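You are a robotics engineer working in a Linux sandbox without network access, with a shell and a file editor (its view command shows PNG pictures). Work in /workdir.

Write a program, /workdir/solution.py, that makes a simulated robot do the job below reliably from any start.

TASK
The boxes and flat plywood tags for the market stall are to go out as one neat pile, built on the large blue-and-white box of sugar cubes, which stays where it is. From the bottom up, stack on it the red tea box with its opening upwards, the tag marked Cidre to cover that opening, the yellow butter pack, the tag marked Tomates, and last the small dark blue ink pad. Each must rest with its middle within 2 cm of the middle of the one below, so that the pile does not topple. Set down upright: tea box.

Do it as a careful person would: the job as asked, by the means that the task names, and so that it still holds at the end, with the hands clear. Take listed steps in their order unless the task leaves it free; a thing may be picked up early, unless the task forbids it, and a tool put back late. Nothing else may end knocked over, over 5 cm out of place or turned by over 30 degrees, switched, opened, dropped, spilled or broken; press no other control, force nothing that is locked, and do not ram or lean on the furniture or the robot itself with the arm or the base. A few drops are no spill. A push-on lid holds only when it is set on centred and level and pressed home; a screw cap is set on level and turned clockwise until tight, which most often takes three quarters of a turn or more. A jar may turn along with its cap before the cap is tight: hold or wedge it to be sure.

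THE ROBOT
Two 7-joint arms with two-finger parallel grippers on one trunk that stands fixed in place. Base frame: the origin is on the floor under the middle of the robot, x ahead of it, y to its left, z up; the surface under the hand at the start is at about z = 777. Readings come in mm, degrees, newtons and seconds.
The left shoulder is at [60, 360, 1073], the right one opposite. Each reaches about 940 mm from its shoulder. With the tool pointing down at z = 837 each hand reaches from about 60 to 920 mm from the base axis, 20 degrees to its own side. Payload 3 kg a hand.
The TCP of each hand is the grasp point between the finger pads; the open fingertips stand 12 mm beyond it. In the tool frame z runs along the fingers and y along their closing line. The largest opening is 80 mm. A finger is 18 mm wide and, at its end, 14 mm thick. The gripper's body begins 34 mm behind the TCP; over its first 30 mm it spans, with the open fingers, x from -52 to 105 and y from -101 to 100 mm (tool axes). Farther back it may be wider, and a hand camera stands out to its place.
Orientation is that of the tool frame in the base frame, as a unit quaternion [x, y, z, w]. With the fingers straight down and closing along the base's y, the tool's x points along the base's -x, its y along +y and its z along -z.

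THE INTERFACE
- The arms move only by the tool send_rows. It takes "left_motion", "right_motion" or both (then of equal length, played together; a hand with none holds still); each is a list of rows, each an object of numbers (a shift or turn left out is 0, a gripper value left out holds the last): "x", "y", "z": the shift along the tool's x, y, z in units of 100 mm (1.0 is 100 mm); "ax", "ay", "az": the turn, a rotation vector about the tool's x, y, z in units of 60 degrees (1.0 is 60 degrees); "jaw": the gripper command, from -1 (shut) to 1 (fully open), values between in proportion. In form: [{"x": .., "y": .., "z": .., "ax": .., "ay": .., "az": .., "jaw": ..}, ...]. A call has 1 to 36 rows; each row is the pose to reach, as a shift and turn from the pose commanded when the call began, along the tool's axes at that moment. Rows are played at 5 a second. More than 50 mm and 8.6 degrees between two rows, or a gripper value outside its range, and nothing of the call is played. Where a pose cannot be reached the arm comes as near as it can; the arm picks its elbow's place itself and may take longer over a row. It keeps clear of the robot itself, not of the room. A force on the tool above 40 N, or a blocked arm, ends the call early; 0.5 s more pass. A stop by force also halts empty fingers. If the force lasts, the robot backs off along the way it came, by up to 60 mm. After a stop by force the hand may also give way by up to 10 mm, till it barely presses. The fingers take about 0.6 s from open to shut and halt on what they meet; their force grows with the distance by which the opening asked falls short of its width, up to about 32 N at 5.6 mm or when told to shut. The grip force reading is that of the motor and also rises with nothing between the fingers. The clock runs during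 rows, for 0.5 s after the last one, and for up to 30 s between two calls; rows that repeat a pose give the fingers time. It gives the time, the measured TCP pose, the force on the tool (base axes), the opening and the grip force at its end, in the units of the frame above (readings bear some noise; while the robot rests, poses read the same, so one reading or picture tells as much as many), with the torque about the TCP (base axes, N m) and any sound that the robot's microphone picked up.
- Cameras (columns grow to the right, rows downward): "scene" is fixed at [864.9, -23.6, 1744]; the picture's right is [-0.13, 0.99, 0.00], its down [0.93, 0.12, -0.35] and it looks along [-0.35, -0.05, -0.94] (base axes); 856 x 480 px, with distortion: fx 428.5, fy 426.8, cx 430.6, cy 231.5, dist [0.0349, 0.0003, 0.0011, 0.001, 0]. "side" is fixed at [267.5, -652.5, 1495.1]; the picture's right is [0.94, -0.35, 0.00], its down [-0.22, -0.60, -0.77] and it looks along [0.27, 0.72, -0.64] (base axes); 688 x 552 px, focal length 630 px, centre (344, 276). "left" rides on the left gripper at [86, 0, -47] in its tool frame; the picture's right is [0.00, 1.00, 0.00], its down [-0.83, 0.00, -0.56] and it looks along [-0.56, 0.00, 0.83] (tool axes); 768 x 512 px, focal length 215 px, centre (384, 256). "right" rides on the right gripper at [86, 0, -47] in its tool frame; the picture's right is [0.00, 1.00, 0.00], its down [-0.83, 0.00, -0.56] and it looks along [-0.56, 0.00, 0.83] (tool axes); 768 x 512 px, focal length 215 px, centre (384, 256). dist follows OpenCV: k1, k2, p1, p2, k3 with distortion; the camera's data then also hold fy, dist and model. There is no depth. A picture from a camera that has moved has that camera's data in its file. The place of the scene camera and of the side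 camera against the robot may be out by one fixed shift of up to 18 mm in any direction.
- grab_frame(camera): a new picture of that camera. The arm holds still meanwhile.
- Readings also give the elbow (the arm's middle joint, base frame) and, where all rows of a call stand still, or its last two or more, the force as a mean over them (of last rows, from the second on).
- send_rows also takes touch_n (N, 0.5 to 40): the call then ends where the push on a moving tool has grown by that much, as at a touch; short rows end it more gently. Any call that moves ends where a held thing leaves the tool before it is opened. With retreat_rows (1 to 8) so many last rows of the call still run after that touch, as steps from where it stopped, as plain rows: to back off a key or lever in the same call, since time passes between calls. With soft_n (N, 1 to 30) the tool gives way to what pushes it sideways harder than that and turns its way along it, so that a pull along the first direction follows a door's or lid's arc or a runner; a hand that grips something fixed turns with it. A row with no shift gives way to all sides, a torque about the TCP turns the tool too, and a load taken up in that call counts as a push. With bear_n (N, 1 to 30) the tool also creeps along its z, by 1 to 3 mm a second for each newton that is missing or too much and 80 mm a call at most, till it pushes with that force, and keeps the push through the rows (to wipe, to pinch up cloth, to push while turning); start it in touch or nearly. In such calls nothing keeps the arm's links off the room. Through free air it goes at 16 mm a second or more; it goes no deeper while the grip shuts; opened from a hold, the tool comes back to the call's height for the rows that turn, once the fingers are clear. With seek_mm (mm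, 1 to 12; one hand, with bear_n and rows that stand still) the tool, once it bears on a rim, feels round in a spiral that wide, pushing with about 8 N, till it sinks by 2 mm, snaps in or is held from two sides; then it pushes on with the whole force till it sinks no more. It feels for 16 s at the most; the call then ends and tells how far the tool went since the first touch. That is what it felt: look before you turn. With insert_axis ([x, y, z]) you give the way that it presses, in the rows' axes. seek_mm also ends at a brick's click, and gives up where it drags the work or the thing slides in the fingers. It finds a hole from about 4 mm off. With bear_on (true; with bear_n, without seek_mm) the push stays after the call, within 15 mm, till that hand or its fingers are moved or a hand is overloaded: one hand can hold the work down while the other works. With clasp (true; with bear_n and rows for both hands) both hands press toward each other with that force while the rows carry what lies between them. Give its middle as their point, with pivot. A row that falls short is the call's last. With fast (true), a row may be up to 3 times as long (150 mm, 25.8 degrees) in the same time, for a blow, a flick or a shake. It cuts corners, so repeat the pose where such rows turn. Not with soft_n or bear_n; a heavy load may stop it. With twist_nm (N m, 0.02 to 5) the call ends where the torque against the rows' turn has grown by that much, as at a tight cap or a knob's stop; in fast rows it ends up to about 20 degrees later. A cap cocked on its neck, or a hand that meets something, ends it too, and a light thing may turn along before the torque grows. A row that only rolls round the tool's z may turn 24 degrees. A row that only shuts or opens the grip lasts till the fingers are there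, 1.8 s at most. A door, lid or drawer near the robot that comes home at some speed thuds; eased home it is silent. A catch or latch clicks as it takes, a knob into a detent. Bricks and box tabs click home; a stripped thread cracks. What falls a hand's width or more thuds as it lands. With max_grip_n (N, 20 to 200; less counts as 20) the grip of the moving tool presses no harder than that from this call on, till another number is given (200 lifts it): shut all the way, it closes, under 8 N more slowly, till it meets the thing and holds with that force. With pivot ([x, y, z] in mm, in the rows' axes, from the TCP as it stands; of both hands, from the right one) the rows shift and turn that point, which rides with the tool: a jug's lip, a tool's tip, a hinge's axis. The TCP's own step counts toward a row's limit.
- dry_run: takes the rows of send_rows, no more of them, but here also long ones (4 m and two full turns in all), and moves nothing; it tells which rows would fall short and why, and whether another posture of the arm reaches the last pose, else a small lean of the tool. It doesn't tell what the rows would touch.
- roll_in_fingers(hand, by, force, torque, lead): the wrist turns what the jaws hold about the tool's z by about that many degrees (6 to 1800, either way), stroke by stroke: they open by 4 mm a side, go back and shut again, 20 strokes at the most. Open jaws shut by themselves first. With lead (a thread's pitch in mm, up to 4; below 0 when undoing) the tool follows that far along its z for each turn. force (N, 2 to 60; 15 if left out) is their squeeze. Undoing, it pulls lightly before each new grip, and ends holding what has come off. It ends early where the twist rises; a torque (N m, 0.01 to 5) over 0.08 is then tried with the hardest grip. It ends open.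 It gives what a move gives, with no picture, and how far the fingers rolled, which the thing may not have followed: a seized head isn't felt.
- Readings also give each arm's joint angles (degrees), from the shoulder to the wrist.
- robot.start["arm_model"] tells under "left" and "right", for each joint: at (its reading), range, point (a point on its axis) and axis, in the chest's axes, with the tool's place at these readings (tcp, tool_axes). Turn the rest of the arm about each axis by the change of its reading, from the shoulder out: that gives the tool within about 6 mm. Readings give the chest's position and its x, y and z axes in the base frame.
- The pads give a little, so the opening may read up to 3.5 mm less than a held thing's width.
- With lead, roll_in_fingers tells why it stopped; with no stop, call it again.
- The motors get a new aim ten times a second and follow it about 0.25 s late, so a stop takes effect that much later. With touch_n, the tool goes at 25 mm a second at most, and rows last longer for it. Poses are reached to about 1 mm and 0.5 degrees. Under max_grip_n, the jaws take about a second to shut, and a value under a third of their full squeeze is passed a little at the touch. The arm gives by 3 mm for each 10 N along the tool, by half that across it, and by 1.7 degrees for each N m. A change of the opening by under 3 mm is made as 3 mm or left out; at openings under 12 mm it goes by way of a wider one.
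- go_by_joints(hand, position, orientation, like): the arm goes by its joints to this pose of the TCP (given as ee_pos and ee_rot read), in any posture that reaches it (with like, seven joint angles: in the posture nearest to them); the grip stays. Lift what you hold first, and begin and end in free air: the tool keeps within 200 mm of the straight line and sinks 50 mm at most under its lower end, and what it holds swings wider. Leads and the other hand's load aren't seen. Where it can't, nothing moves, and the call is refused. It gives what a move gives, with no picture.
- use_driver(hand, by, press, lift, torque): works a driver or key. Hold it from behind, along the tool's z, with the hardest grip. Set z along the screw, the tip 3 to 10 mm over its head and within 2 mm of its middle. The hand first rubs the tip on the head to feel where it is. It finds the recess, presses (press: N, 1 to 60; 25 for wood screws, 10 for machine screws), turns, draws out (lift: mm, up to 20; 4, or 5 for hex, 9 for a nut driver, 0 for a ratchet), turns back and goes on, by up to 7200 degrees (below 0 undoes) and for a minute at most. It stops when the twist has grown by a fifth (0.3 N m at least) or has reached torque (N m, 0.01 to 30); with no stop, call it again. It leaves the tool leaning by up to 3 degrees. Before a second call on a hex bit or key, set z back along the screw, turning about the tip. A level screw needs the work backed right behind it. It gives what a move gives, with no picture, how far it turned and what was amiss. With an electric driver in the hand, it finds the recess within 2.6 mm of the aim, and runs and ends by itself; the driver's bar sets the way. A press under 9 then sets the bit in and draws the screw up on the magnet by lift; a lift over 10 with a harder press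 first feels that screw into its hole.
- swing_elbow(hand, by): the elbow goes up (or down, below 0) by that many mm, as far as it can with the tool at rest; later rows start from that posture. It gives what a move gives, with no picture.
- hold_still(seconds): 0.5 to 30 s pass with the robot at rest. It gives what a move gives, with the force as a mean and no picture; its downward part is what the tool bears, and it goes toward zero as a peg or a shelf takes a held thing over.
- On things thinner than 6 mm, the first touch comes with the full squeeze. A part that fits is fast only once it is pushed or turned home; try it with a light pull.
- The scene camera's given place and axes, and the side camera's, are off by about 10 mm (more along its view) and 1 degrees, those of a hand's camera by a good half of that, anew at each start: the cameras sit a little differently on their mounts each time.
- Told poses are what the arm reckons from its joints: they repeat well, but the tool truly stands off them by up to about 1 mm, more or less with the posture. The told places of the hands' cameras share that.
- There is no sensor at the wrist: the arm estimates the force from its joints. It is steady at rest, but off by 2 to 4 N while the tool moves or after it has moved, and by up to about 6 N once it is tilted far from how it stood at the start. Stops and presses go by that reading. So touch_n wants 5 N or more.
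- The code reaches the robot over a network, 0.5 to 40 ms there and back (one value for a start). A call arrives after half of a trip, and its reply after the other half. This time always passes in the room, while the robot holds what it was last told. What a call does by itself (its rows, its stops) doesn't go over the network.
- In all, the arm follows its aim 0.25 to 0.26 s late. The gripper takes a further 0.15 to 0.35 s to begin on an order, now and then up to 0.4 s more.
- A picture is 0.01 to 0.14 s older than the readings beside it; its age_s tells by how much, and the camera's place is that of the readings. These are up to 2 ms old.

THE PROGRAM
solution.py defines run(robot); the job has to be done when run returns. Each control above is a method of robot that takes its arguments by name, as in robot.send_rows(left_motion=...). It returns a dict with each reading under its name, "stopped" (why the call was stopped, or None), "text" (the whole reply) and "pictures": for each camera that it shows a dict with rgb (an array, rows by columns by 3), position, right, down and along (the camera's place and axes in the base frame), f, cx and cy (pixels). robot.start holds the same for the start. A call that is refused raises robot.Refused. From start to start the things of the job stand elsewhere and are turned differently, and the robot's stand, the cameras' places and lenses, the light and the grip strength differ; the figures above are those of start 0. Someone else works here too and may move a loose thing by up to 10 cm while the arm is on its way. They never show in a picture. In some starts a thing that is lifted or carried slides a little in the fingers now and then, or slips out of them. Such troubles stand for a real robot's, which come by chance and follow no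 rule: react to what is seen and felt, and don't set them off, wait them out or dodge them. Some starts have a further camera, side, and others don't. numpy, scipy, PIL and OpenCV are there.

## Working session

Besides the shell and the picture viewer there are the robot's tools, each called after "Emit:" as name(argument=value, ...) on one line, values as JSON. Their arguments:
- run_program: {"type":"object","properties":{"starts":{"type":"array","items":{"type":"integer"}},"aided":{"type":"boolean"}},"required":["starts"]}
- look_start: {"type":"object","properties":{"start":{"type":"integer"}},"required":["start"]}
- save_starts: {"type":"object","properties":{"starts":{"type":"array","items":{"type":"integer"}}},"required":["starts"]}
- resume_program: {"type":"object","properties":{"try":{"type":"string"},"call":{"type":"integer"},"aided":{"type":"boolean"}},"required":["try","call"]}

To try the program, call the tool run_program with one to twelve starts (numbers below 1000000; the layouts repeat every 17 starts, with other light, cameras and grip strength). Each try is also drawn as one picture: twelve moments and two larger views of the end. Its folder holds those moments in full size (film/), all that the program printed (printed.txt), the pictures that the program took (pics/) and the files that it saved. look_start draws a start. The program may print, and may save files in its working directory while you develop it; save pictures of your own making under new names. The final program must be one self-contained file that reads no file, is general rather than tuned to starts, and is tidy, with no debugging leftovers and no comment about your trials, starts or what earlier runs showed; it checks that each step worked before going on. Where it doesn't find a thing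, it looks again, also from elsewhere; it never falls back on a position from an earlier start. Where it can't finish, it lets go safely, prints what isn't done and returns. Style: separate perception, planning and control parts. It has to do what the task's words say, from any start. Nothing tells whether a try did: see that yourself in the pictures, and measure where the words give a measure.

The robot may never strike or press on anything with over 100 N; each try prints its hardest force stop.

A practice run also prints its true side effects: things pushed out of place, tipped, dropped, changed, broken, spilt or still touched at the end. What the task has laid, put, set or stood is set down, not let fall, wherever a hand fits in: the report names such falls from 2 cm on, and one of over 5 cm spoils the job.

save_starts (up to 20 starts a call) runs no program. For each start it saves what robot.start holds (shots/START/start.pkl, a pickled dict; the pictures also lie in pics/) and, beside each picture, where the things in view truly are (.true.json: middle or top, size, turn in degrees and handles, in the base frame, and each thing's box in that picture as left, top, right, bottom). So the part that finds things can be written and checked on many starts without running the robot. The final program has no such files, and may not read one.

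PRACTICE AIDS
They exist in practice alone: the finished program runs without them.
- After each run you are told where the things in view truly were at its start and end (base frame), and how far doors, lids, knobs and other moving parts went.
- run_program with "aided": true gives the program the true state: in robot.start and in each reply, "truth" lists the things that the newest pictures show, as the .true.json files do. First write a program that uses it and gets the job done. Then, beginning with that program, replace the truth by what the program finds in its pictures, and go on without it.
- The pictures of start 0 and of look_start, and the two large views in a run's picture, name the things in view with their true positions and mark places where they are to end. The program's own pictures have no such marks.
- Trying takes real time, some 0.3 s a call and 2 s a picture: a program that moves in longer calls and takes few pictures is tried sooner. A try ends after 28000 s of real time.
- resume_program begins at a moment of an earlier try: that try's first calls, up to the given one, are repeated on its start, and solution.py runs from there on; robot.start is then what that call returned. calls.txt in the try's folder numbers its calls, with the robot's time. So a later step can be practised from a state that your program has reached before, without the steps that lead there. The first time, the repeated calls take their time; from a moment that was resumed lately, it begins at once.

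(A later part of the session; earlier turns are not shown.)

```bash
cd /workdir && cat src/00_head.py src/30_arm.py
```

```text
"""Stack the tea box, two tags, the butter pack and the ink pad on the sugar box.

Lengths are in mm and angles in degrees. Poses are 4 x 4 matrices, in the base
frame unless their name says otherwise.
"""

import contextlib
import functools
import itertools
from dataclasses import dataclass, replace

import cv2
import numpy as np
from scipy import ndimage
from scipy.optimize import least_squares
from scipy.spatial import cKDTree
from scipy.spatial.transform import Rotation

SUGAR, TEA, BUTTER, INK = "sugar box", "tea box", "butter pack", "ink pad"
CIDRE, TOMATES = "tag Cidre", "tag Tomates"
TAGS = (CIDRE, TOMATES)
PILE = (SUGAR, TEA, CIDRE, BUTTER, TOMATES, INK)
BELOW = dict(zip(PILE[1:], PILE))
SIDES = ("left", "right")

# Rough length, width and height; the pictures and the fingers refine them.
ROUGH_SIZE = {
    SUGAR: (170, 112, 54),
    TEA: (140, 66, 78),
    CIDRE: (100, 70, 3),
    BUTTER: (100, 62, 40),
    TOMATES: (100, 70, 3),
    INK: (90, 60, 14),
}
ROUGH_COUNTER_Z = 777.0


class Setback(Exception):
    """A step did not work; it may after another look."""


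class Collision(Setback):
    """A hand was stopped where the way was thought to be free."""


# ---------------------------------------------------------------------------
# Geometry
# ---------------------------------------------------------------------------


def make_pose(position=(0, 0, 0), rotation=None):
    pose = np.eye(4)
    pose[:3, 3] = position
    if rotation is not None:
        pose[:3, :3] = rotation.as_matrix()
    return pose


def level_pose(position, yaw):
    return make_pose(position, Rotation.from_euler("z", yaw, degrees=True))


def tool_pose(position, yaw, lean=0.0):
    """Fingers down, leaning ahead by lean; the camera looks toward yaw."""
    return make_pose(position, Rotation.from_euler("ZY", [yaw, 180 - lean], degrees=True))


def tool_angles(pose):
    """The yaw and lean of a tool pose."""
    yaw = np.arctan2(-pose[0, 1], pose[1, 1])
    ahead = pose[0, 2] * np.cos(yaw) + pose[1, 2] * np.sin(yaw)
    return np.degrees(yaw), np.degrees(np.arctan2(ahead, -pose[2, 2]))


def shifted(pose, shift):
    moved = pose.copy()
    moved[..., :len(shift), 3] += shift
    return moved


def raised(pose, height):
    return shifted(pose, (0, 0, height))


def transform(pose, points):
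    return points @ pose[:3, :3].T + pose[:3, 3]


def localise(pose, points):
    return (points - pose[:3, 3]) @ pose[:3, :3]


def pose_gap(first, second):
    """The distance and the angle between two poses."""
    turn = Rotation.from_matrix(first[:3, :3].T @ second[:3, :3])
    return np.linalg.norm(first[:3, 3] - second[:3, 3]), np.degrees(turn.magnitude())


def blend(first, second, share):
    """The pose that share of the way from the first to the second."""
    change = np.linalg.inv(first) @ second
    return first @ make_pose(share * change[:3, 3], Rotation.from_matrix(change[:3, :3]) ** share)


def wrap(angle, period=360.0):
    return (angle + period / 2) % period - period / 2


def unit(vectors):
    return vectors / np.maximum(np.linalg.norm(vectors, axis=-1, keepdims=True), 1e-9)


def heading_of(vector):
    return np.degrees(np.arctan2(vector[1], vector[0]))


def grid_points(*axes):
    return np.stack(np.meshgrid(*axes, indexing="ij"), axis=-1).reshape(-1, len(axes))


def box_distance(points, low, high):
    """Signed distance of points from the axis-aligned box between two corners."""
    outside = np.maximum(np.asarray(low) - points, points - np.asarray(high))
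    return np.linalg.norm(np.maximum(outside, 0), axis=-1) + np.minimum(outside.max(axis=-1), 0)


def rectangle_round(places, yaw, strays=0.0):
    """The corners of the rectangle, turned by yaw, that holds the places but for a share of strays on each side."""
    axes = level_pose((0, 0, 0), yaw)[:2, :2]
    return grid_points(*np.quantile(places @ axes, (strays, 1 - strays), axis=0).T)[[0, 2, 3, 1]] @ axes.T


@dataclass(frozen=True)
class Box:
    """A cuboid; as it lies, its own x runs along it, y across and z upward."""

    pose: np.ndarray
    size: np.ndarray

    @property
    def centre(self):
        return self.pose[:3, 3]

    @property
    def yaw(self):
        return heading_of(self.pose[:, 0])

    @property
    def tilt(self):
        return np.degrees(np.arccos(min(self.pose[2, 2], 1.0)))

    @property
    def corners(self):
        return transform(self.pose, grid_points(*[(-0.5, 0.5)] * 3) * self.size)

    @property
    def top(self):
        return self.corners[:, 2].max()

    @property
    def bottom(self):
        return self.corners[:, 2].min()

    def at(self, pose):
        return replace(self, pose=pose)

    def grown(self, growth):
        return replace(self, size=self.size + growth)

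    def levelled(self):
        """The level box that holds this one."""
        pose = level_pose(self.centre, self.yaw)
        return replace(self, pose=pose, size=np.ptp(localise(pose, self.corners), axis=0).round(3))

    def distance(self, points):
        return box_distance(localise(self.pose, points), -self.size / 2, self.size / 2)

    def offset_from(self, other):
        return np.linalg.norm(self.centre[:2] - other.centre[:2])

    def parting(self, other):
        """The gap to another box, and the normal (toward this one) and offset of a plane between them."""
        axes = np.vstack([sign * box.pose[:3, :3].T for box in (self, other) for sign in (1, -1)])
        own, others = (self.corners @ axes.T).min(axis=0), (other.corners @ axes.T).max(axis=0)
        best = np.argmax(own - others)
        return own[best] - others[best], axes[best], others[best]

    def rests_on(self, other):
        gap, normal, _ = self.parting(other)
        return gap < 8 and normal[2] > 0.7 and self.centre[2] > other.centre[2] + 1

    def may_hide(self, other, eye):
        _, normal, offset = self.parting(other)
        return eye @ normal > offset

    def surface(self, spacing=6.0):
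        """Points all over the six faces."""
        counts = np.ceil(self.size / spacing).astype(int) + 1
        points = grid_points(*[np.linspace(-0.5, 0.5, count) for count in counts])
        return transform(self.pose, points[np.abs(points).max(axis=1) > 0.499] * self.size)

    def points(self):
        return self.surface()


@dataclass(frozen=True)
class Scene:
    """The job's things by name, points on all else, and the counter's outline and height.

    walls holds the normal and offset of each plane beyond which a wall may stand, and mishaps
    the places where moves failed. Doubted things did not show where they are noted.
    """

    things: dict
    clutter: np.ndarray
    outline: np.ndarray
    floor: float
    walls: tuple = ()
    mishaps: tuple = ()
    doubted: frozenset = frozenset()

    @property
    def missing(self):
        return [name for name in PILE if not self.has(name)]

    def has(self, name):
        return name in self.things and name not in self.doubted

    def obstacles(self, but=None):
        return np.vstack([self.clutter, *(box.points for name, box in self.things.items() if name != but)])

    def with_thing(self, name, box):
        return replace(self, things={**self.things, name: box}, doubted=self.doubted - {name})

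    def without(self, *names):
        return replace(self, things={name: box for name, box in self.things.items() if name not in names})

    def extended(self, places):
        """The scene with these places taken into the counter's outline."""
        yaw = heading_of(self.outline[1] - self.outline[0])
        return replace(self, outline=rectangle_round(np.vstack([self.outline, places[:, :2]]), yaw))

    def walled(self, shoulders):
        """The scene with walls supposed wherever neither the counter, the things nor the robot show open space."""
        open_round = [*((corner, -45) for corner in self.outline), *((shoulder, 480) for shoulder in shoulders),
                      *((box.centre, 135) for box in self.things.values())]
        return replace(self, walls=tuple((normal, max(place[:2] @ normal + room for place, room in open_round))
                                         for normal in unit(self.outline - np.roll(self.outline, 1, axis=0))))

    def overstep(self, points, margin=0.0):
        """How far, along x and y, points reach into the walls or this margin before them."""
        return sum((normal * max((points[..., :2] @ normal).max() + margin - offset, 0)
                    for normal, offset in self.walls), np.zeros(2))

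    def is_burdened(self, name):
        return any(other.rests_on(self.things[name]) for other in self.without(name).things.values())

    def depth(self, position):
        """How far a position lies inside the counter's outline."""
        return cv2.pointPolygonTest(np.float32(self.outline), tuple(map(float, position[:2])), True)


def unexplored(middle):
    """A bare, wide counter of about the right height."""
    square = middle[:2] + 550 * np.array([(1, 1), (-1, 1), (-1, -1), (1, -1)])
    return Scene({}, np.empty((0, 3)), square, ROUGH_COUNTER_Z)


# ---------------------------------------------------------------------------
# Control
# ---------------------------------------------------------------------------

MAX_ROWS, ROW_TURN = 36, 8.0
GRIP_LIMIT, GRIP_PER_MM = 20, 2.4
TOUCH_GIVE = 1.3
MOST_MOVES = 40

# The force (N) with which a thing is held at its middle, and 30 mm off it, where it tends to swing.
GRIP_FORCES = {TEA: (12, 19), CIDRE: (13, 13), BUTTER: (9, 14), TOMATES: (13, 13), INK: (13, 13)}


def interpolate(start, waypoints, step):
    """Evenly paced poses along the waypoints, at most step and ROW_TURN apart."""
    poses = [start, *waypoints]
    gaps = np.array([pose_gap(a, b) for a, b in zip(poses, poses[1:])])
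    marks = np.concatenate([[0], np.cumsum(np.max(gaps / (step, ROW_TURN), axis=1) + 1e-6)])
    stations = np.interp(np.linspace(0, marks[-1], int(marks[-1]) + 2)[1:-1], marks, range(len(poses)))
    return [blend(poses[int(station)], poses[int(station) + 1], station % 1) for station in stations] + poses[-1:]


class Arm:
    """Moves one hand, and keeps its latest readings and what it holds (in the tool frame)."""

    def __init__(self, robot, side):
        self.robot, self.side = robot, side
        model = robot.start["arm_model"][side]
        shoulder = np.add(robot.start["chest position"], model["point"][0])
        self.reach = Reach(side, shoulder, tuple(model["range"][-1]))
        self._read(robot.start)
        self.aim, self.asked_opening, self.asked_force, self.load = self.pose, self.opening, 0.0, None
        self.camera = Camera(np.eye(4), np.ones(3))

    def view_in(self, reply):
        return View(reply["pictures"][self.side], self.camera, self.pose, self.opening)

    def look(self):
        return self.view_in(self.robot.grab_frame(camera=self.side))

    def remoteness(self, place):
        from_shoulder, from_hand = np.linalg.norm([self.reach.shoulder[:2], self.aim[:2, 3]] - place[:2], axis=1)
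        return from_shoulder + from_hand / 3

    def _read(self, reply):
        self.pose = make_pose(reply[f"{self.side}_ee_pos"], Rotation.from_quat(reply[f"{self.side}_ee_rot"]))
        self.opening, self.grip_force = reply[f"{self.side}_grip_width"], reply[f"{self.side}_grip_force"]

    def _row(self, pose):
        change = np.linalg.inv(self.aim) @ pose
        turn = Rotation.from_matrix(change[:3, :3]).as_rotvec(degrees=True)
        return dict(zip(("x", "y", "z", "ax", "ay", "az"), map(float, (*change[:3, 3] / 100, *turn / 60))))

    def _play(self, poses, opening=None, **options):
        """Send poses as rows; tells why the arm stopped early, or None."""
        jaw = {} if opening is None else {"jaw": float(2 * opening / FULL_OPENING - 1)}
        while poses:
            batch = list(itertools.takewhile(lambda pose: pose_gap(self.aim, pose)[1] < 170, poses[:MAX_ROWS]))
            rows = [{**self._row(pose), **jaw} for pose in batch]
            try:
                reply = self.robot.send_rows(**{f"{self.side}_motion": rows}, **options)
            except self.robot.Refused as refusal:
                raise Setback(str(refusal)) from refusal
            self._read(reply)
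            distance, angle = pose_gap(self.pose, batch[-1])
            followed = not reply["stopped"] and distance < 1.5 and angle < 1
            self.aim = batch[-1] if followed else self.pose
            if reply["stopped"]:
                return reply["stopped"]
            if distance > 6 or angle > 3:
                raise Setback(f"the {self.side} hand fell short by {distance:.0f} mm")
            poses = poses[len(batch):]
            if poses and not followed:
                poses = [batch[-1], *poses]
        return None

    def can_follow(self, waypoints):
        every = -(-len(waypoints) // MAX_ROWS)
        rows = [self._row(pose) for pose in waypoints[::-1][::every][::-1]]
        try:
            return "fall short" not in self.robot.dry_run(**{f"{self.side}_motion": rows})["text"]
        except self.robot.Refused:
            return False

    def move(self, waypoints, step=40.0, opening=None, **options):
        stop = self._play(interpolate(self.aim, waypoints, step), opening, **options)
        if stop:
            raise Collision(stop) if "force" in stop else Setback(stop)

    def feel_toward(self, pose, step, force=5):
        """Go toward a pose until something is touched; tells whether it was."""
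        stop = self._play(interpolate(self.aim, [pose], step), touch_n=force)
        if stop and self.load is not None and "as was asked" not in stop:
            raise Setback(stop)
        return stop is not None

    def descend(self, pose):
        if self.feel_toward(pose, 5, force=7):
            raise Setback("the hand met something on its way down")

    def skim(self, gap):
        """From a touch of the counter, lift the fingertips just clear of it."""
        height = self.pose[2, 3] + gap
        for _ in range(6):
            error = height - self.pose[2, 3]
            if abs(error) < 0.45:
                return
            self._play([raised(self.aim, np.clip(error, -0.7, 0.7))])

    def rise(self, height, step=20.0):
        self.move([self.reach.within(raised(self.aim, height))], step)

    def set_opening(self, opening):
        self.asked_opening = min(opening, FULL_OPENING)
        self._play([self.aim] * 2, self.asked_opening, max_grip_n=GRIP_LIMIT)

    def grip(self, thing, force):
        """Close the fingers on a thing, which lines it up between them."""
        turn = level_pose((0, 0, 0), wrap(tool_angles(self.pose)[0] - thing.yaw, 180))
        held = np.linalg.inv(self.pose) @ shifted(turn @ shifted(thing.pose, -thing.centre), thing.centre)
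        held[1, 3] = 0
        self.load, self.asked_force = thing.at(held), force
        self.set_opening(thing.levelled().size[1] - 2)
        self.squeeze()

    def squeeze(self):
        """Narrow the opening, step by step, until the fingers press the load as hard as asked, or as they can."""
        while self.grip_force < self.asked_force - 1.5 and self.asked_opening > self.opening - 10:
            if self.asked_opening < self.load.size[1] - 20:
                raise Setback("there is nothing between the fingers")
            self.set_opening(self.asked_opening - min((self.asked_force - self.grip_force) / GRIP_PER_MM, 4.5))

    @property
    def held(self):
        return self.load.at(self.pose @ self.load.pose)

    def holds(self):
        self._read(self.robot.hold_still(seconds=1.0))
        return self.grip_force > 2

    def placing(self, pose, goal):
        """The tool pose, turned like this one, at which the load stands where the goal does."""
        held = self.load.at(pose @ self.load.pose)
        return shifted(pose, (*goal.centre[:2] - held.centre[:2], goal.bottom - held.bottom))

    def lower(self, pose):
        """Bring the load down until it rests; tells how far above this pose the tool then is."""
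        self.move([raised(pose, max(self.aim[2, 3] - pose[2, 3], 10))], step=10)
        if self.feel_toward(raised(pose, 8), 4):
            self.rise(2)
        if not self.feel_toward(raised(pose, -16 - self.load.at(pose @ self.load.pose).settled().tilt), 1.3):
            raise Setback("there is nothing to set it down on")
        return self.pose[2, 3] - pose[2, 3]

    def withdraw(self):
        """Let go of the load, if there is one, and rise."""
        if self.load is not None:
            self.set_opening(max(opening_for(self.load), self.opening + 8))
            self.load = None
        self.rise(HOVER)
```

```bash
cd /workdir && sed -n 1,330p src/20_plan.py
```

```text
# ---------------------------------------------------------------------------
# Planning
# ---------------------------------------------------------------------------

FULL_OPENING = 80.0
TIP_BEYOND, FINGER_HALF_WIDTH, FINGER_THICKNESS = 12.5, 9.0, 14.0
WRIST_BEHIND, WRIST_ASIDE = 207.0, 88.0
WRIST_NEAREST, WRIST_FARTHEST = 212.0, 708.0
OUTWARD = {"left": 1.0, "right": -1.0}
FINGERS, BODY = slice(0, 3), slice(3, None)
HOVER = 65.0
LEAST_CLEARANCE = 2.5
PUSH_RUN_UP = 5.0
NEAT_OFFSET, GREATEST_OFFSET = 11.0, 19.0
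ASKEW, STEEP = 5.0, 60.0
REMOVAL_COST, PUSH_COST, MISHAP_COST, RELAY_COST, BLOCKED_COST = 1.3, 2.0, 3.0, 6.0, 20.0

# The tool's position (ahead, leftward, upward), yaw and lean for looking at a place.
LOOKOUTS = (((-30, 0, 290), 0, 0), ((0, 60, 230), -65, 0), ((50, 0, 200), 0, -22),
            ((0, -60, 230), 65, 0), ((0, 0, 190), 0, 14))

# Ways to push: the tool's turn from the direction of the push, its opening, its shift aside, and the cost.
PUSHING_HANDS = ((0, 24, 0, 0.0), (0, 0, 0, 0.5), (90, 0, 0, 1.0),
                 (0, 80, 47, 1.5), (0, 80, -47, 1.5), (0, 80, 71, 3.0), (0, 80, -71, 3.0))


def hand_parts(opening):
    """Boxes (low and high corner, tool frame) that hold the half of a hand with y > 0."""
    gap = opening / 2
    return (
        ((-FINGER_HALF_WIDTH, gap, -8), (FINGER_HALF_WIDTH, gap + FINGER_THICKNESS, TIP_BEYOND)),
        ((-10, gap, -16), (10, gap + 20, -8)),
        ((-11, gap, -36), (11, gap + 26, -16)),
        ((-23, -101, -60), (23, 101, -34)),
        ((-33, -104, -140), (33, 104, -60)),
        ((-55, -90, -230), (55, 90, -100)),
        ((-53, -18, -100), (107, 18, -42)),
    )


def clearance(pose, opening, points, parts=slice(None), room=15.0):
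    """How far a hand at this pose stays from the points, up to room."""
    local = localise(pose, points)
    local[:, 1] = np.abs(local[:, 1])
    for low, high in hand_parts(opening)[parts]:
        close = local[(local[:, 2] < high[2] + room) & (local[:, 1] < high[1] + room)]
        room = box_distance(close, low, high).min(initial=room)
    return room


def hand_surface(parts=slice(None), spacing=20):
    """Points all over the open hand, in its tool frame."""
    half = np.vstack([Box(make_pose(np.add(low, high) / 2), np.subtract(high, low)).surface(spacing)
                      for low, high in hand_parts(FULL_OPENING)[parts]])
    return np.vstack([half, half * (1, -1, 1)])


HAND_CORNERS = hand_surface(spacing=300)


def off_walls(scene, pose, margin=0.0):
    """A tool pose, drawn back until the whole hand keeps this margin from the walls."""
    return shifted(pose, -scene.overstep(transform(pose, HAND_CORNERS), margin))


def tip_depth(lean):
    """How far the lowest point of the fingers lies under the TCP."""
    lean = np.radians(lean)
    return TIP_BEYOND * np.cos(lean) + FINGER_HALF_WIDTH * abs(np.sin(lean))


@dataclass(frozen=True)
class Reach:
    """Where one arm can bring its tool, judged by the place of its wrist."""

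    side: str
    shoulder: np.ndarray
    roll_range: tuple

    def _wrist_offsets(self, poses):
        """From the shoulder to the wrist, and the direction from there to the tool's axis."""
        axis = poses[..., :3, 2]
        arm = poses[..., :3, 3] - WRIST_BEHIND * axis - self.shoulder
        aside = unit(arm - (arm * axis).sum(-1, keepdims=True) * axis)
        return arm - WRIST_ASIDE * aside, aside

    def wrist(self, poses):
        """The wrist's distance from the shoulder and the last joint's angle."""
        arm, aside = self._wrist_offsets(poses)
        roll = np.arctan2(-(aside * poses[..., :3, 1]).sum(-1), -(aside * poses[..., :3, 0]).sum(-1))
        middle = np.mean(self.roll_range)
        return np.linalg.norm(arm, axis=-1), middle + wrap(OUTWARD[self.side] * np.degrees(roll) - middle)

    def wrist_underside(self, pose):
        """Points of a level plate that the wrist's housings stay above."""
        plate = grid_points(np.arange(-120, 121, 40), np.arange(-120, 121, 40), (-60,))
        return self.shoulder + self._wrist_offsets(pose)[0] + plate[np.hypot(*plate.T[:2]) < 130]

    def cost(self, poses):
        """0 for an easy pose, more for a strained one, infinite out of reach."""
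        span, roll = self.wrist(poses)
        from_other_shoulder = np.linalg.norm(self._wrist_offsets(poses)[0] + self.shoulder * (0, 2, 0), axis=-1)
        strain = (np.maximum(span - 660, 0) / 40 + np.maximum(290 - span, 0) / 50
                  + np.maximum(310 - from_other_shoulder, 0) / 50)
        allowed = ((span > WRIST_NEAREST) & (span < WRIST_FARTHEST)
                   & (roll > self.roll_range[0] + 12) & (roll < self.roll_range[1] - 12))
        return np.where(allowed, strain ** 2 + (roll / 150) ** 4, np.inf)

    def work_cost(self, poses):
        """The cost of coming down on poses from above."""
        return np.maximum.reduce([self.cost(raised(poses, rise)) for rise in (0, HOVER, 110)])

    def bearing(self, position):
        return heading_of(position[:2] - self.shoulder[:2])

    def at_bearing(self, bearing, radius, height):
        return transform(level_pose((*self.shoulder[:2], 0), bearing), np.array([radius, 0, height]))

    def unwound_yaw(self, pose):
        """The tool's yaw, counted so that the last joint can turn between any two."""
        middle = self.bearing(pose[:3, 3]) + OUTWARD[self.side] * np.mean(self.roll_range)
        return middle + wrap(tool_angles(pose)[0] - middle)

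    def within(self, pose, margin=0.0):
        """The pose, moved toward or away from the shoulder until it is in reach."""
        outward = unit(pose[:2, 3] - self.shoulder[:2])
        for _ in range(6):
            span = self.wrist(pose)[0]
            wanted = np.clip(span, WRIST_NEAREST + margin, WRIST_FARTHEST - margin)
            pose = shifted(pose, outward * (wanted - span))
        return pose

    def sweep(self, start, goal):
        """Poses from start to goal that stay in reach and turn the way the wrist allows."""
        ends = np.array([[*pose[:3, 3], self.unwound_yaw(pose), tool_angles(pose)[1]] for pose in (start, goal)])
        count = int(max(pose_gap(start, goal)[0] / 25, np.ptp(ends[:, 3]) / 15)) + 2
        between = [tool_pose(row[:3], *row[3:]) for row in np.linspace(*ends, count)[1:-1]]
        return [start, *map(self.within, between), goal]


@dataclass(frozen=True)
class Move:
    """One hand, going from the tool pose start to end, carries or pushes a thing to the pose goal.

    A push that is not straight passes the tool poses in via.
    """

    name: str
    side: str
    start: np.ndarray
    end: np.ndarray
    goal: np.ndarray
    opening: float
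    cost: float
    pushing: bool = False
    via: tuple = ()

    def course(self, reach, now):
        """A few poses that outline the hand's whole way from where it is now."""
        over_start, over_end = raised(self.start, HOVER), raised(self.end, HOVER)
        return [*reach.sweep(now, over_start)[::-4][::-1], self.start,
                *reach.sweep(over_start, over_end)[::-3][::-1], self.end]


def cheapest(moves, count=None):
    return sorted((move for move in moves if np.isfinite(move.cost)), key=lambda move: move.cost)[:count]


def is_thin(box):
    return box.size[2] < 6


def is_squat(box):
    """Whether a push slides a thing rather than tips it."""
    return box.size[2] < 0.9 * box.size[:2].min()


def opening_for(box):
    return min(FULL_OPENING, box.size[1] + 14)


@functools.cache
def grips(length, width, height):
    """Tool poses, in a thing's own frame, to pinch it across and to let it go, and their costs.

    At the limit of its reach the hand may come in askew, so that the fingers turn the
    thing, or lean farther to set a tag down than it can to pick it up.
    """
    box = Box(np.eye(4), np.array([length, width, height]))
    leans, most_lean, easy_lean, easy_share, tip_heights = range(-48, 49, 8), 48, 20.0, 0.22, (3.5, 7.0)
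    if is_thin(box):
        leans, most_lean, easy_lean, tip_heights = (-28, -20, -12, -6, 0, 6, 12, 20, 28), 12, 7.0, (0.5,)
    elif height > 36:
        easy_share, tip_heights = 0.15, (max(height - 36, 5), height - 28, height - 20)
    body, span, rows = hand_surface(BODY, 300), max(length, 40), []
    for yaw, share, lean, tip in itertools.product((0, 180), np.linspace(-0.32, 0.32, 9), leans, tip_heights):
        for skew in (0, 14, -14) if abs(lean) > 30 and width < 69 else (0,):
            pick, release = (tool_pose((share * span, 0, tip + tip_depth(angle) - height / 2), yaw + skew, angle)
                             for angle in (np.clip(lean, -most_lean, most_lean), lean))
            over_ground = transform(pick, body)[:, 2].min() + height / 2
            if over_ground > 8 and clearance(release, FULL_OPENING, box.points, BODY) > 4:
                cost = (share / easy_share) ** 2 + (lean / easy_lean) ** 2 + (skew / 7) ** 2
                rows.append((pick, release, cost + 0.3 * tip_heights.index(tip)))
    return [np.array(column) for column in zip(*rows)]


def mishap_cost(scene, poses):
    """The cost of tool poses by how often moves that began there, or nearby, have failed; once may be chance."""
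    distances = np.linalg.norm(poses[..., None, :2, 3] - np.reshape(scene.mishaps, (-1, 2)), axis=-1)
    there, nearby = (distances < 6).sum(axis=-1), (distances < 50).sum(axis=-1)
    return MISHAP_COST * (np.maximum(there - 0.8, 0) + np.maximum(nearby - 3, 0) / 3)


def crowding_cost(pick, opening, obstacles):
    """The cost of a tool pose by how near the open hand comes to other things."""
    room = clearance(pick, opening, obstacles)
    return (max(10 - room, 0) / 4) ** 2 if room > LEAST_CLEARANCE else np.inf


def arm_is_clear(scene, reach, poses, obstacles):
    """Whether at these tool poses the hand stays off the walls, and the wrist off the obstacles."""
    for pose in poses:
        plate = reach.wrist_underside(pose)
        high = obstacles[obstacles[:, 2] > plate[0, 2]]
        if (scene.overstep(transform(pose, HAND_CORNERS)).any()
                or (np.linalg.norm(high[:, None, :2] - plate[:, :2], axis=-1) < 20).any()):
            return False
    return True


def can_set_down(box, goals, places):
    """Whether at each goal's tool poses the hand comes from above and stays over the thing's bottom."""
    bottoms = np.array([[box.at(goal).bottom] for goal, _ in goals])
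    lowest = places[..., 2, 3] + (places[..., 2, :3] @ HAND_CORNERS.T).min(axis=-1)
    return (places[..., 2, 2] < -0.6) & (lowest > bottoms + (0 if is_thin(box) else 3))


def plan_transfers(scene, name, goals, reaches, count=1, prepared=False):
    """The best ways to carry a thing to one of the (pose, cost) goals, the best first.

    With prepared, it is taken that other moves can first free the thing or bring it within reach.
    """
    box = scene.things[name]
    if not goals or box.size[1] > FULL_OPENING - 5 + is_thin(box) * 2 or scene.is_burdened(name):
        return []
    picks, releases, grip_costs = grips(*box.size)
    picks, places = box.levelled().pose @ picks, np.array([goal @ releases for goal, _ in goals])
    costs = np.array([np.minimum(reach.work_cost(picks), RELAY_COST if prepared else np.inf) + reach.work_cost(places)
                      + np.abs(reach.wrist(picks)[1] - reach.wrist(places)[1]) / 400 for reach in reaches])
    costs += grip_costs + mishap_cost(scene, picks) + np.array([[cost] for _, cost in goals])
    costs[:, ~can_set_down(box, goals, places)] = np.inf
    obstacles = np.empty((0, 3)) if prepared else scene.obstacles(name)
    near = obstacles[np.linalg.norm(obstacles[:, :2] - box.centre[:2], axis=1) < 220]
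    near = near[near[:, 2] > box.bottom + 2]
    opening, moves = opening_for(box), []
    for grip in np.argsort(costs.min(axis=(0, 1))):
        limit = moves[-1].cost if len(moves) == count else np.inf
        if costs[..., grip].min() >= limit:
            break
        for reach, by_goal in zip(reaches, costs[..., grip] + crowding_cost(picks[grip], opening, near)):
            index = by_goal.argmin()
            if by_goal[index] < limit:
                goal, place = goals[index][0], places[index, grip]
                room = clearance(place, opening, obstacles[obstacles[:, 2] > box.at(goal).bottom + 2])
                if room > LEAST_CLEARANCE and arm_is_clear(scene, reach, (picks[grip], place), obstacles):
                    moves.append(Move(name, reach.side, picks[grip], place, goal, opening, by_goal[index]))
        moves = cheapest(moves, count)
    return moves


def pose_on(below, box, yaw):
    return level_pose((*below.centre[:2], below.top + box.size[2] / 2), yaw)


def stacking_goals(scene, name, reaches):
    """(pose, cost) for each way that a thing may lie on the pile."""
    box, below = scene.things[name], scene.things[BELOW[name]]
    if name == CIDRE:
        return [(pose_on(below, box, below.yaw + turn), 0.0) for turn in (0, 180)]
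    goals = []
    for turn in range(0, 180, 15):
        cost = 0.0 if turn == 0 else 4.0 + abs(wrap(turn, 180)) / 30
        if name == TEA:
            cost += upper_layers_cost(scene, box.at(pose_on(below, box, below.yaw + turn)), reaches)
        goals += [(pose_on(below, box, below.yaw + turn + end), cost) for end in (0, 180)]
    return goals


def upper_layers_cost(scene, below, reaches):
    """How hard it is to line up the rest of the pile with a tea box that stands so."""
    total = 0.0
    for name in filter(scene.has, PILE[2:]):
        box = scene.things[name]
        goals = [(pose_on(below, box, below.yaw + end), 0.0) for end in (0, 180)]
        moves = plan_transfers(scene, name, goals, reaches, prepared=True)
        total += min([move.cost for move in moves] + [BLOCKED_COST])
        below = box.at(goals[0][0])
    return total


def footprint_room(box, obstacles):
    """How far the obstacles stay from a thing, as seen from above."""
    half = box.size[:2] / 2
    return box_distance(localise(box.pose, obstacles)[:, :2], -half, half).min(initial=99.0)


def is_safe_place(scene, position, margin):
    """Whether a position is that far from the counter's edges, and leaves the hand room from the walls."""
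    return scene.depth(position) >= margin and not scene.overstep(position, 115).any()


def pushers(box, heading):
    """(tool pose, opening, cost) for each way to stand at the back of a thing that is to go toward heading."""
    frame = level_pose((*box.centre[:2], box.bottom), heading)
    slant, asides = wrap(heading - box.yaw, 90), [0.0]
    if box.tilt > ASKEW:
        corners = localise(frame, box.corners)
        foot = np.clip(corners[corners[:, 2] < 5, 1].mean(), -16, 16)
        asides = [foot / 2, foot + 4 * np.sign(foot)]
    facing = heading - slant * (abs(slant) < 20)
    tips = (0.8,) if is_thin(box) else (5.0, min(box.size[2] * 0.6, 24.0))
    for aside, hand, turn, lean, tip in itertools.product(asides, PUSHING_HANDS, (0, 180), range(-48, 25, 12), tips):
        yaw, opening, shift, cost = hand
        position = transform(frame, np.array([0, aside + shift, tip + tip_depth(lean)]))
        pose = tool_pose(position, facing + yaw + turn, lean)
        cost += (slant / 25) ** 2 + (lean / 30) ** 2 + tips.index(tip)
        yield shifted(pose, -TIP_BEYOND * pose[:2, 2]), opening, cost


def behind(box, pose, opening, way):
```

```bash
cd /workdir && sed -n 331,620p src/20_plan.py
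```

```text
    """A tool pose, drawn back against a way until the fingers have a short run-up to a thing."""
    back = 130.0
    for _ in range(4):
        back -= clearance(shifted(pose, -back * way), opening, box.points, FINGERS, back) - PUSH_RUN_UP
    return shifted(pose, -back * way)


def free_lengths(scene, box, way, obstacles):
    """How far a thing may slide along a way, coming no nearer to other things or to the counter's edge."""
    level = box.levelled()
    least_room, least_depth = min(footprint_room(level, obstacles) - 2, 3), min(scene.depth(box.centre) - 2, 30)
    for length in range(20, 141, 20):
        moved = level.at(shifted(level.pose, length * way))
        if footprint_room(moved, obstacles) < least_room:
            return
        if is_safe_place(scene, moved.centre, least_depth):
            yield length


def pushes_toward(scene, name, heading, reaches, obstacles):
    """For each arm and length, the best way to push a thing toward heading with the fingers alone."""
    box, way = scene.things[name], level_pose((0, 0, 0), heading)[:2, 0]
    lengths = list(free_lengths(scene, box, way, obstacles))
    best = {}
    for pose, opening, hand_cost in sorted(pushers(box, heading), key=lambda hand: hand[2]) if lengths else ():
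        start = behind(box, pose, opening, way)
        if clearance(shifted(start, PUSH_RUN_UP * way), opening, box.points, BODY) < LEAST_CLEARANCE:
            continue
        for length in range(0, lengths[-1] + 1, 20):
            end = shifted(start, (length + PUSH_RUN_UP + 1) * way) if length else start
            if clearance(end, opening, obstacles) < 3.5:
                break
            for reach in reaches if length in lengths else ():
                cost = PUSH_COST + hand_cost + length / 80 + mishap_cost(scene, start)
                limit = best[reach.side, length].cost if (reach.side, length) in best else np.inf
                if cost < limit and (cost := cost + reach.work_cost(np.array([start, end])).max()) < limit:
                    if arm_is_clear(scene, reach, (start, end), obstacles):
                        goal = shifted(box.pose, length * way)
                        best[reach.side, length] = Move(name, reach.side, start, end, goal, opening, cost, True)
    return best.values()


def pushes(scene, name, reaches):
    """Ways to push a thing along the counter."""
    box, near = scene.things[name], scene.obstacles(name)
    near = near[(np.linalg.norm(near[:, :2] - box.centre[:2], axis=1) < 330) & (near[:, 2] > box.bottom + 2)]
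    for heading in box.yaw + np.arange(0, 360, 15):
        yield from pushes_toward(scene, name, heading, reaches, near)


def removals(scene, name, pile, reaches):
    """Ways to carry a thing to a place on the counter where it is easy to take later."""
    box = scene.things[name]
    if not plan_transfers(scene, name, [(box.pose, 0.0)], reaches):
        return
    now, later = scene.obstacles(name), outlook(scene, name, pile).obstacles(name)
    middle_grip = tool_pose((0, 0, TIP_BEYOND - box.size[2] / 2), 0)
    goals = []
    for shift in grid_points(*[np.arange(-400, 401, 25)] * 2):
        goal = box.at(level_pose((*box.centre[:2] + shift, scene.floor + box.size[2] / 2), box.yaw))
        if is_safe_place(scene, goal.centre, 45) and (room := footprint_room(goal, now)) > 10:
            cost = goal.offset_from(box) / 300 + (max(40 - room, 0) / 25) ** 2
            goals.append((goal.pose, cost + crowding_cost(goal.pose @ middle_grip, FULL_OPENING, later)))
    goals.sort(key=lambda goal: goal[1])
    for first, last in itertools.pairwise((0, 1, 3, 6, 10, 16, 25, 40, 70, 140)):
        for reach in reaches:
            for move in plan_transfers(scene, name, goals[first:last], [reach]):
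                yield replace(move, cost=REMOVAL_COST + move.cost / 2)


def roomy_places(scene, name, reaches):
    """(place, cost) for a few places on the counter that are open all round and handy for an arm."""
    places = scene.things[name].centre[:2] + grid_points(*[np.arange(-420, 421, 60)] * 2)
    rooms = cKDTree(scene.obstacles(name)[::5, :2]).query(places)[0]
    astray = np.min([np.abs(np.linalg.norm(places - reach.shoulder[:2], axis=1) - 520) for reach in reaches], axis=0)
    costs = (np.maximum(190 - rooms, 0) / 70) ** 2 + (astray / 150) ** 2
    return sorted(((place, cost) for place, room, cost in zip(places, rooms, costs)
                   if room > 80 and is_safe_place(scene, place, 70)), key=lambda spot: spot[1])[:8]


def turnovers(scene, name, reaches, count):
    """Ways to set a toppled thing down turned by a quarter: upright if it can be, or else on its end."""
    box, goals, places = scene.things[name], [], roomy_places(scene, name, reaches)
    for yaw, pitch in itertools.product(range(0, 360, 30), (90, -90)):
        turned = box.at(make_pose(rotation=Rotation.from_euler("ZY", (yaw, pitch), degrees=True)))
        if turned.settled().is_upright or turned.settled().is_on_end:
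            for place, cost in places:
                lid_away = 1 + turned.lid_normal[:2] @ unit(place)
                goals.append((shifted(turned.pose, (*place, scene.floor - turned.bottom)), cost + 2 * lid_away ** 2))
    return plan_transfers(scene, name, goals, reaches, count)


def rolls(scene, name, reaches):
    """Ways to lift the upper rim of an open box that lies on its side, until it tips onto its base."""
    box, obstacles = scene.things[name], scene.obstacles(name)
    heading, (_, width, height) = heading_of(-box.lid_normal), box.size
    hinge = level_pose((*box.centre[:2], box.bottom), heading) @ make_pose((width / 2, 0, 0))
    swings = [hinge @ make_pose(rotation=Rotation.from_euler("y", angle, degrees=True)) for angle in range(0, 91, 15)]
    goal = swings[-1] @ np.linalg.inv(hinge) @ box.pose
    if footprint_room(box.at(goal).settled(), obstacles) < 8 or scene.depth(goal[:3, 3]) < 30:
        return
    places = [transform(hinge, np.array([-width - 22, 0, 0.78 * height]))]
    places += [transform(swing, np.array([-width, 0, 0.9 * height])) - (0, 0, 0.12 * height) for swing in swings[:5]]
    for (turn, lean), skew in itertools.product(((0, 36), (180, -36), (0, 24), (180, -24)), (0, 25, -25)):
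        path = np.array([tool_pose(place, heading + turn + skew, lean) for place in places])
        if min(clearance(pose, 0, obstacles) for pose in path) > 3.5:
            for reach in (reach for reach in reaches if arm_is_clear(scene, reach, path, obstacles)):
                cost = reach.work_cost(path).max() + mishap_cost(scene, path[0]) + (36 - abs(lean) + abs(skew)) / 12
                yield Move(name, reach.side, path[0], path[-1], goal, 0, cost, True, tuple(path[1:-1]))


def plan_steps(scene, name, goals, reaches, count=1):
    """The best ways to carry a thing to one of the goals or, if it has toppled, to set it right."""
    box = scene.things[name]
    if box.is_upright:
        return plan_transfers(scene, name, goals, reaches, count)
    if name == TEA and box.is_on_side:
        return cheapest(rolls(scene, name, reaches), count)
    return [replace(move, cost=move.cost / 3) for move in turnovers(scene, name, reaches, count)]


def confinement(scene, name, reaches):
    """A cost that falls as a thing gets clear of the others and to a good distance from an arm."""
    box = scene.things[name].levelled()
    neighbours = [scene.clutter, *(other.points for other in scene.without(name).things.values())]
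    astray = min(abs(np.linalg.norm(box.centre[:2] - reach.shoulder[:2]) - 520) for reach in reaches)
    return sum(max(70 - footprint_room(box, points), 0) for points in neighbours) / 4 + max(astray - 180, 0) / 2


def outcome(scene, move):
    return scene.with_thing(move.name, scene.things[move.name].at(move.goal).settled())


def plan_levelling(scene, name, pile, reaches):
    """Moves that bring a leaning thing to lie flat, face up if they can; the best first."""
    box, moves = scene.things[name], []
    for move in pushes(scene, name, reaches):
        way = move.goal[:3, 3] - box.centre
        face_down, too_short = 1 + unit(way) @ box.pose[:3, 2], max(60 - np.linalg.norm(way), 0) / 40
        moves.append(replace(move, cost=move.cost + face_down + too_short
                             + confinement(outcome(scene, move), name, reaches) / 4))
    if abs(box.pose[2, 1]) < 0.4:
        for move in removals(scene.with_thing(name, box.levelled()), name, pile, reaches):
            flat = raised(move.goal, scene.floor - box.at(move.goal).bottom)
            moves.append(replace(move, goal=flat, cost=move.cost + 6 * (box.tilt > STEEP)))
    return cheapest(moves, 16)


def outlook(scene, name, pile):
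    """The scene when a thing's turn comes; pile holds the poses planned for it and the others."""
    for earlier in itertools.takewhile(lambda other: other != name, pile):
        scene = scene.with_thing(earlier, scene.things[earlier].at(pile[earlier]))
    return scene


def stacking_cost(scene, name, pile, reaches):
    goals = [(pile[name] @ level_pose((0, 0, 0), turn), 0.0) for turn in (0, 180)]
    later = outlook(scene, name, pile)
    moves = plan_steps(later, name, goals, reaches)
    return min(moves[0].cost, BLOCKED_COST) if moves else BLOCKED_COST + confinement(later, name, reaches)


def plan_pile(scene, names, reaches):
    """The pose that each of these things is to have on the pile."""
    pile = {}
    for name in names:
        goals = stacking_goals(scene, name, reaches)
        moves = plan_transfers(scene, name, goals, reaches, prepared=True)
        pile[name] = moves[0].goal if moves else goals[0][0]
        scene = scene.with_thing(name, scene.things[name].at(pile[name]))
    return pile


def plan_clearing(scene, pile, reaches):
    """Moves on the counter that are worth making to free the things still to stack."""
    names = list(pile)
    costs = {name: stacking_cost(scene, name, pile, reaches) for name in names}
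    for hard in sorted((name for name in names if costs[name] > REMOVAL_COST + 1), key=costs.get, reverse=True):
        movers = [name for name in names if scene.things[name].offset_from(scene.things[hard]) < 130]
        moves = [move for name in movers for move in removals(scene, name, pile, reaches)]
        moves += [move for name in movers if is_squat(scene.things[name]) for move in pushes(scene, name, reaches)]
        best = {}
        for move in cheapest(moves):
            limit = best[move.side].cost if move.side in best else costs[hard]
            after, cost = outcome(scene, move), move.cost
            for name in sorted(names, key=lambda name: name != hard):
                if cost < limit:
                    cost += max(stacking_cost(after, name, pile, reaches) - costs[name] * (name != hard), 0)
            if cost < limit:
                best[move.side] = replace(move, cost=cost)
        yield from cheapest(best.values())


def is_stacked(scene, name, tolerance):
    """Whether a thing lies level on the middle of the one that belongs under it."""
    if not (scene.has(name) and scene.has(BELOW[name])):
        return False
    box, below = scene.things[name], scene.things[BELOW[name]]
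    if name == TEA and not box.is_upright or name == CIDRE and abs(wrap(box.yaw - below.yaw, 180)) > tolerance:
        return False
    return box.tilt < ASKEW and abs(box.bottom - below.top) < 12 and box.offset_from(below) < tolerance


def unstacked(scene, tolerance=NEAT_OFFSET):
    """The things that are not yet in their places, from the bottom up."""
    def in_place(name):
        buried = scene.has(name) and scene.is_burdened(name)
        return is_stacked(scene, name, GREATEST_OFFSET if buried else tolerance)

    return list(itertools.dropwhile(in_place, PILE[1:]))


def plan_next(scene, reaches):
    """Moves that bring the pile on, the best first."""
    names = list(itertools.takewhile(scene.has, unstacked(scene)))
    if not names or not scene.has(SUGAR):
        return
    pile = plan_pile(scene, names, reaches)
    for name in names:
        if scene.things[name].tilt > ASKEW:
            yield from plan_levelling(scene, name, pile, reaches)
    if scene.things[names[0]].tilt <= ASKEW:
        yield from plan_clearing(scene, pile, reaches)
        yield from plan_steps(scene, names[0], stacking_goals(scene, names[0], reaches), reaches, 16)


def headroom(load):
    """How far a carried thing is kept above others; a tall one may slide down in the fingers."""
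    return 22 + min(load.size[2] / 2.5, 16)


def safe_heights(reach, poses, scene, load=None):
    """For each tool pose, the least height that keeps the hand and its load (tool frame) off everything."""
    grid, obstacles = Grid(reach.shoulder, 1200, 5.0), scene.obstacles()
    tops = np.full((grid.count,) * 2, scene.floor + (80.0 if load is None else 5.0))
    np.maximum.at(tops, tuple(grid.cells(obstacles).T), obstacles[:, 2])
    tops = ndimage.maximum_filter(tops, 11)
    hand, heights = hand_surface(), []
    for pose in poses:
        points = np.vstack([transform(pose, hand), reach.wrist_underside(pose)]) - (0, 0, 20)
        if load is not None:
            points = np.vstack([points, transform(raised(pose, -headroom(load)), load.points)])
        heights.append(pose[2, 3] + (tops[tuple(grid.cells(points).T)] - points[:, 2]).max())
    return np.array(heights)


def plan_route(reach, start, goal, scene, load=None):
    """Waypoints up from start, over everything in the scene and down to goal."""
    sweep = np.array([start, *(off_walls(scene, pose) for pose in reach.sweep(start, goal)[1:-1]), goal])
    heights = safe_heights(reach, sweep, scene, load)
    heights[[0, -1]] = np.maximum(heights[[0, -1]], (start[2, 3], goal[2, 3]))
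    steps_apart = np.abs(np.subtract.outer(*[np.arange(len(sweep))] * 2))
    heights = (heights - 30 * np.maximum(steps_apart - 1, 0)).max(axis=1)
    heights = np.minimum(np.maximum.accumulate(heights), np.maximum.accumulate(heights[::-1])[::-1])
    return [*(reach.within(raised(pose, height - pose[2, 3])) for pose, height in zip(sweep, heights)), goal]


def plan_lookouts(reach, place, scene, radii):
    """Tool poses, clear of the other arm's shoulder, from which the camera sees a place from several sides."""
    radius = np.clip(np.linalg.norm(place[:2] - reach.shoulder[:2]), *radii)
    for bearing in reach.bearing(place) + OUTWARD[reach.side] * np.arange(0, 45, 4):
        frame = level_pose(reach.at_bearing(bearing, radius, scene.floor), bearing)
        if np.linalg.norm(frame[:2, 3] - reach.shoulder[:2] * (1, -1)) > 430:
            break
    poses = [reach.within(off_walls(scene, frame @ tool_pose(*lookout), 40), 20) for lookout in LOOKOUTS]
    heights = safe_heights(reach, poses, scene) + 25
    return [reach.within(raised(pose, max(height - pose[2, 3], 0)), 10) for pose, height in zip(poses, heights)]


def plan_close_looks(scene):
    """The middles of the groups in which the things lie, from right to left."""
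    places, middles = np.array([box.centre[:2] for box in scene.things.values()]), []
    while len(places):
        group = np.linalg.norm(places - places[places[:, 1].argmin()], axis=1) < 190
        middles.append((places[group].min(axis=0) + places[group].max(axis=0)) / 2)
        places = places[~group]
    return middles


def plan_parking(reach, other, work):
    """A pose high up near an arm's own shoulder, clear of the other arm at its work places."""
    links = np.vstack([np.linspace(other.shoulder[:2], place[:2], 12) for place in work])
    for bearing in OUTWARD[reach.side] * np.arange(0, 76, 15):
        position = reach.at_bearing(bearing, 350, reach.shoulder[2] + 60)
        if np.linalg.norm(links - position[:2], axis=1).min() > 300:
            break
    return tool_pose(position, bearing)
```

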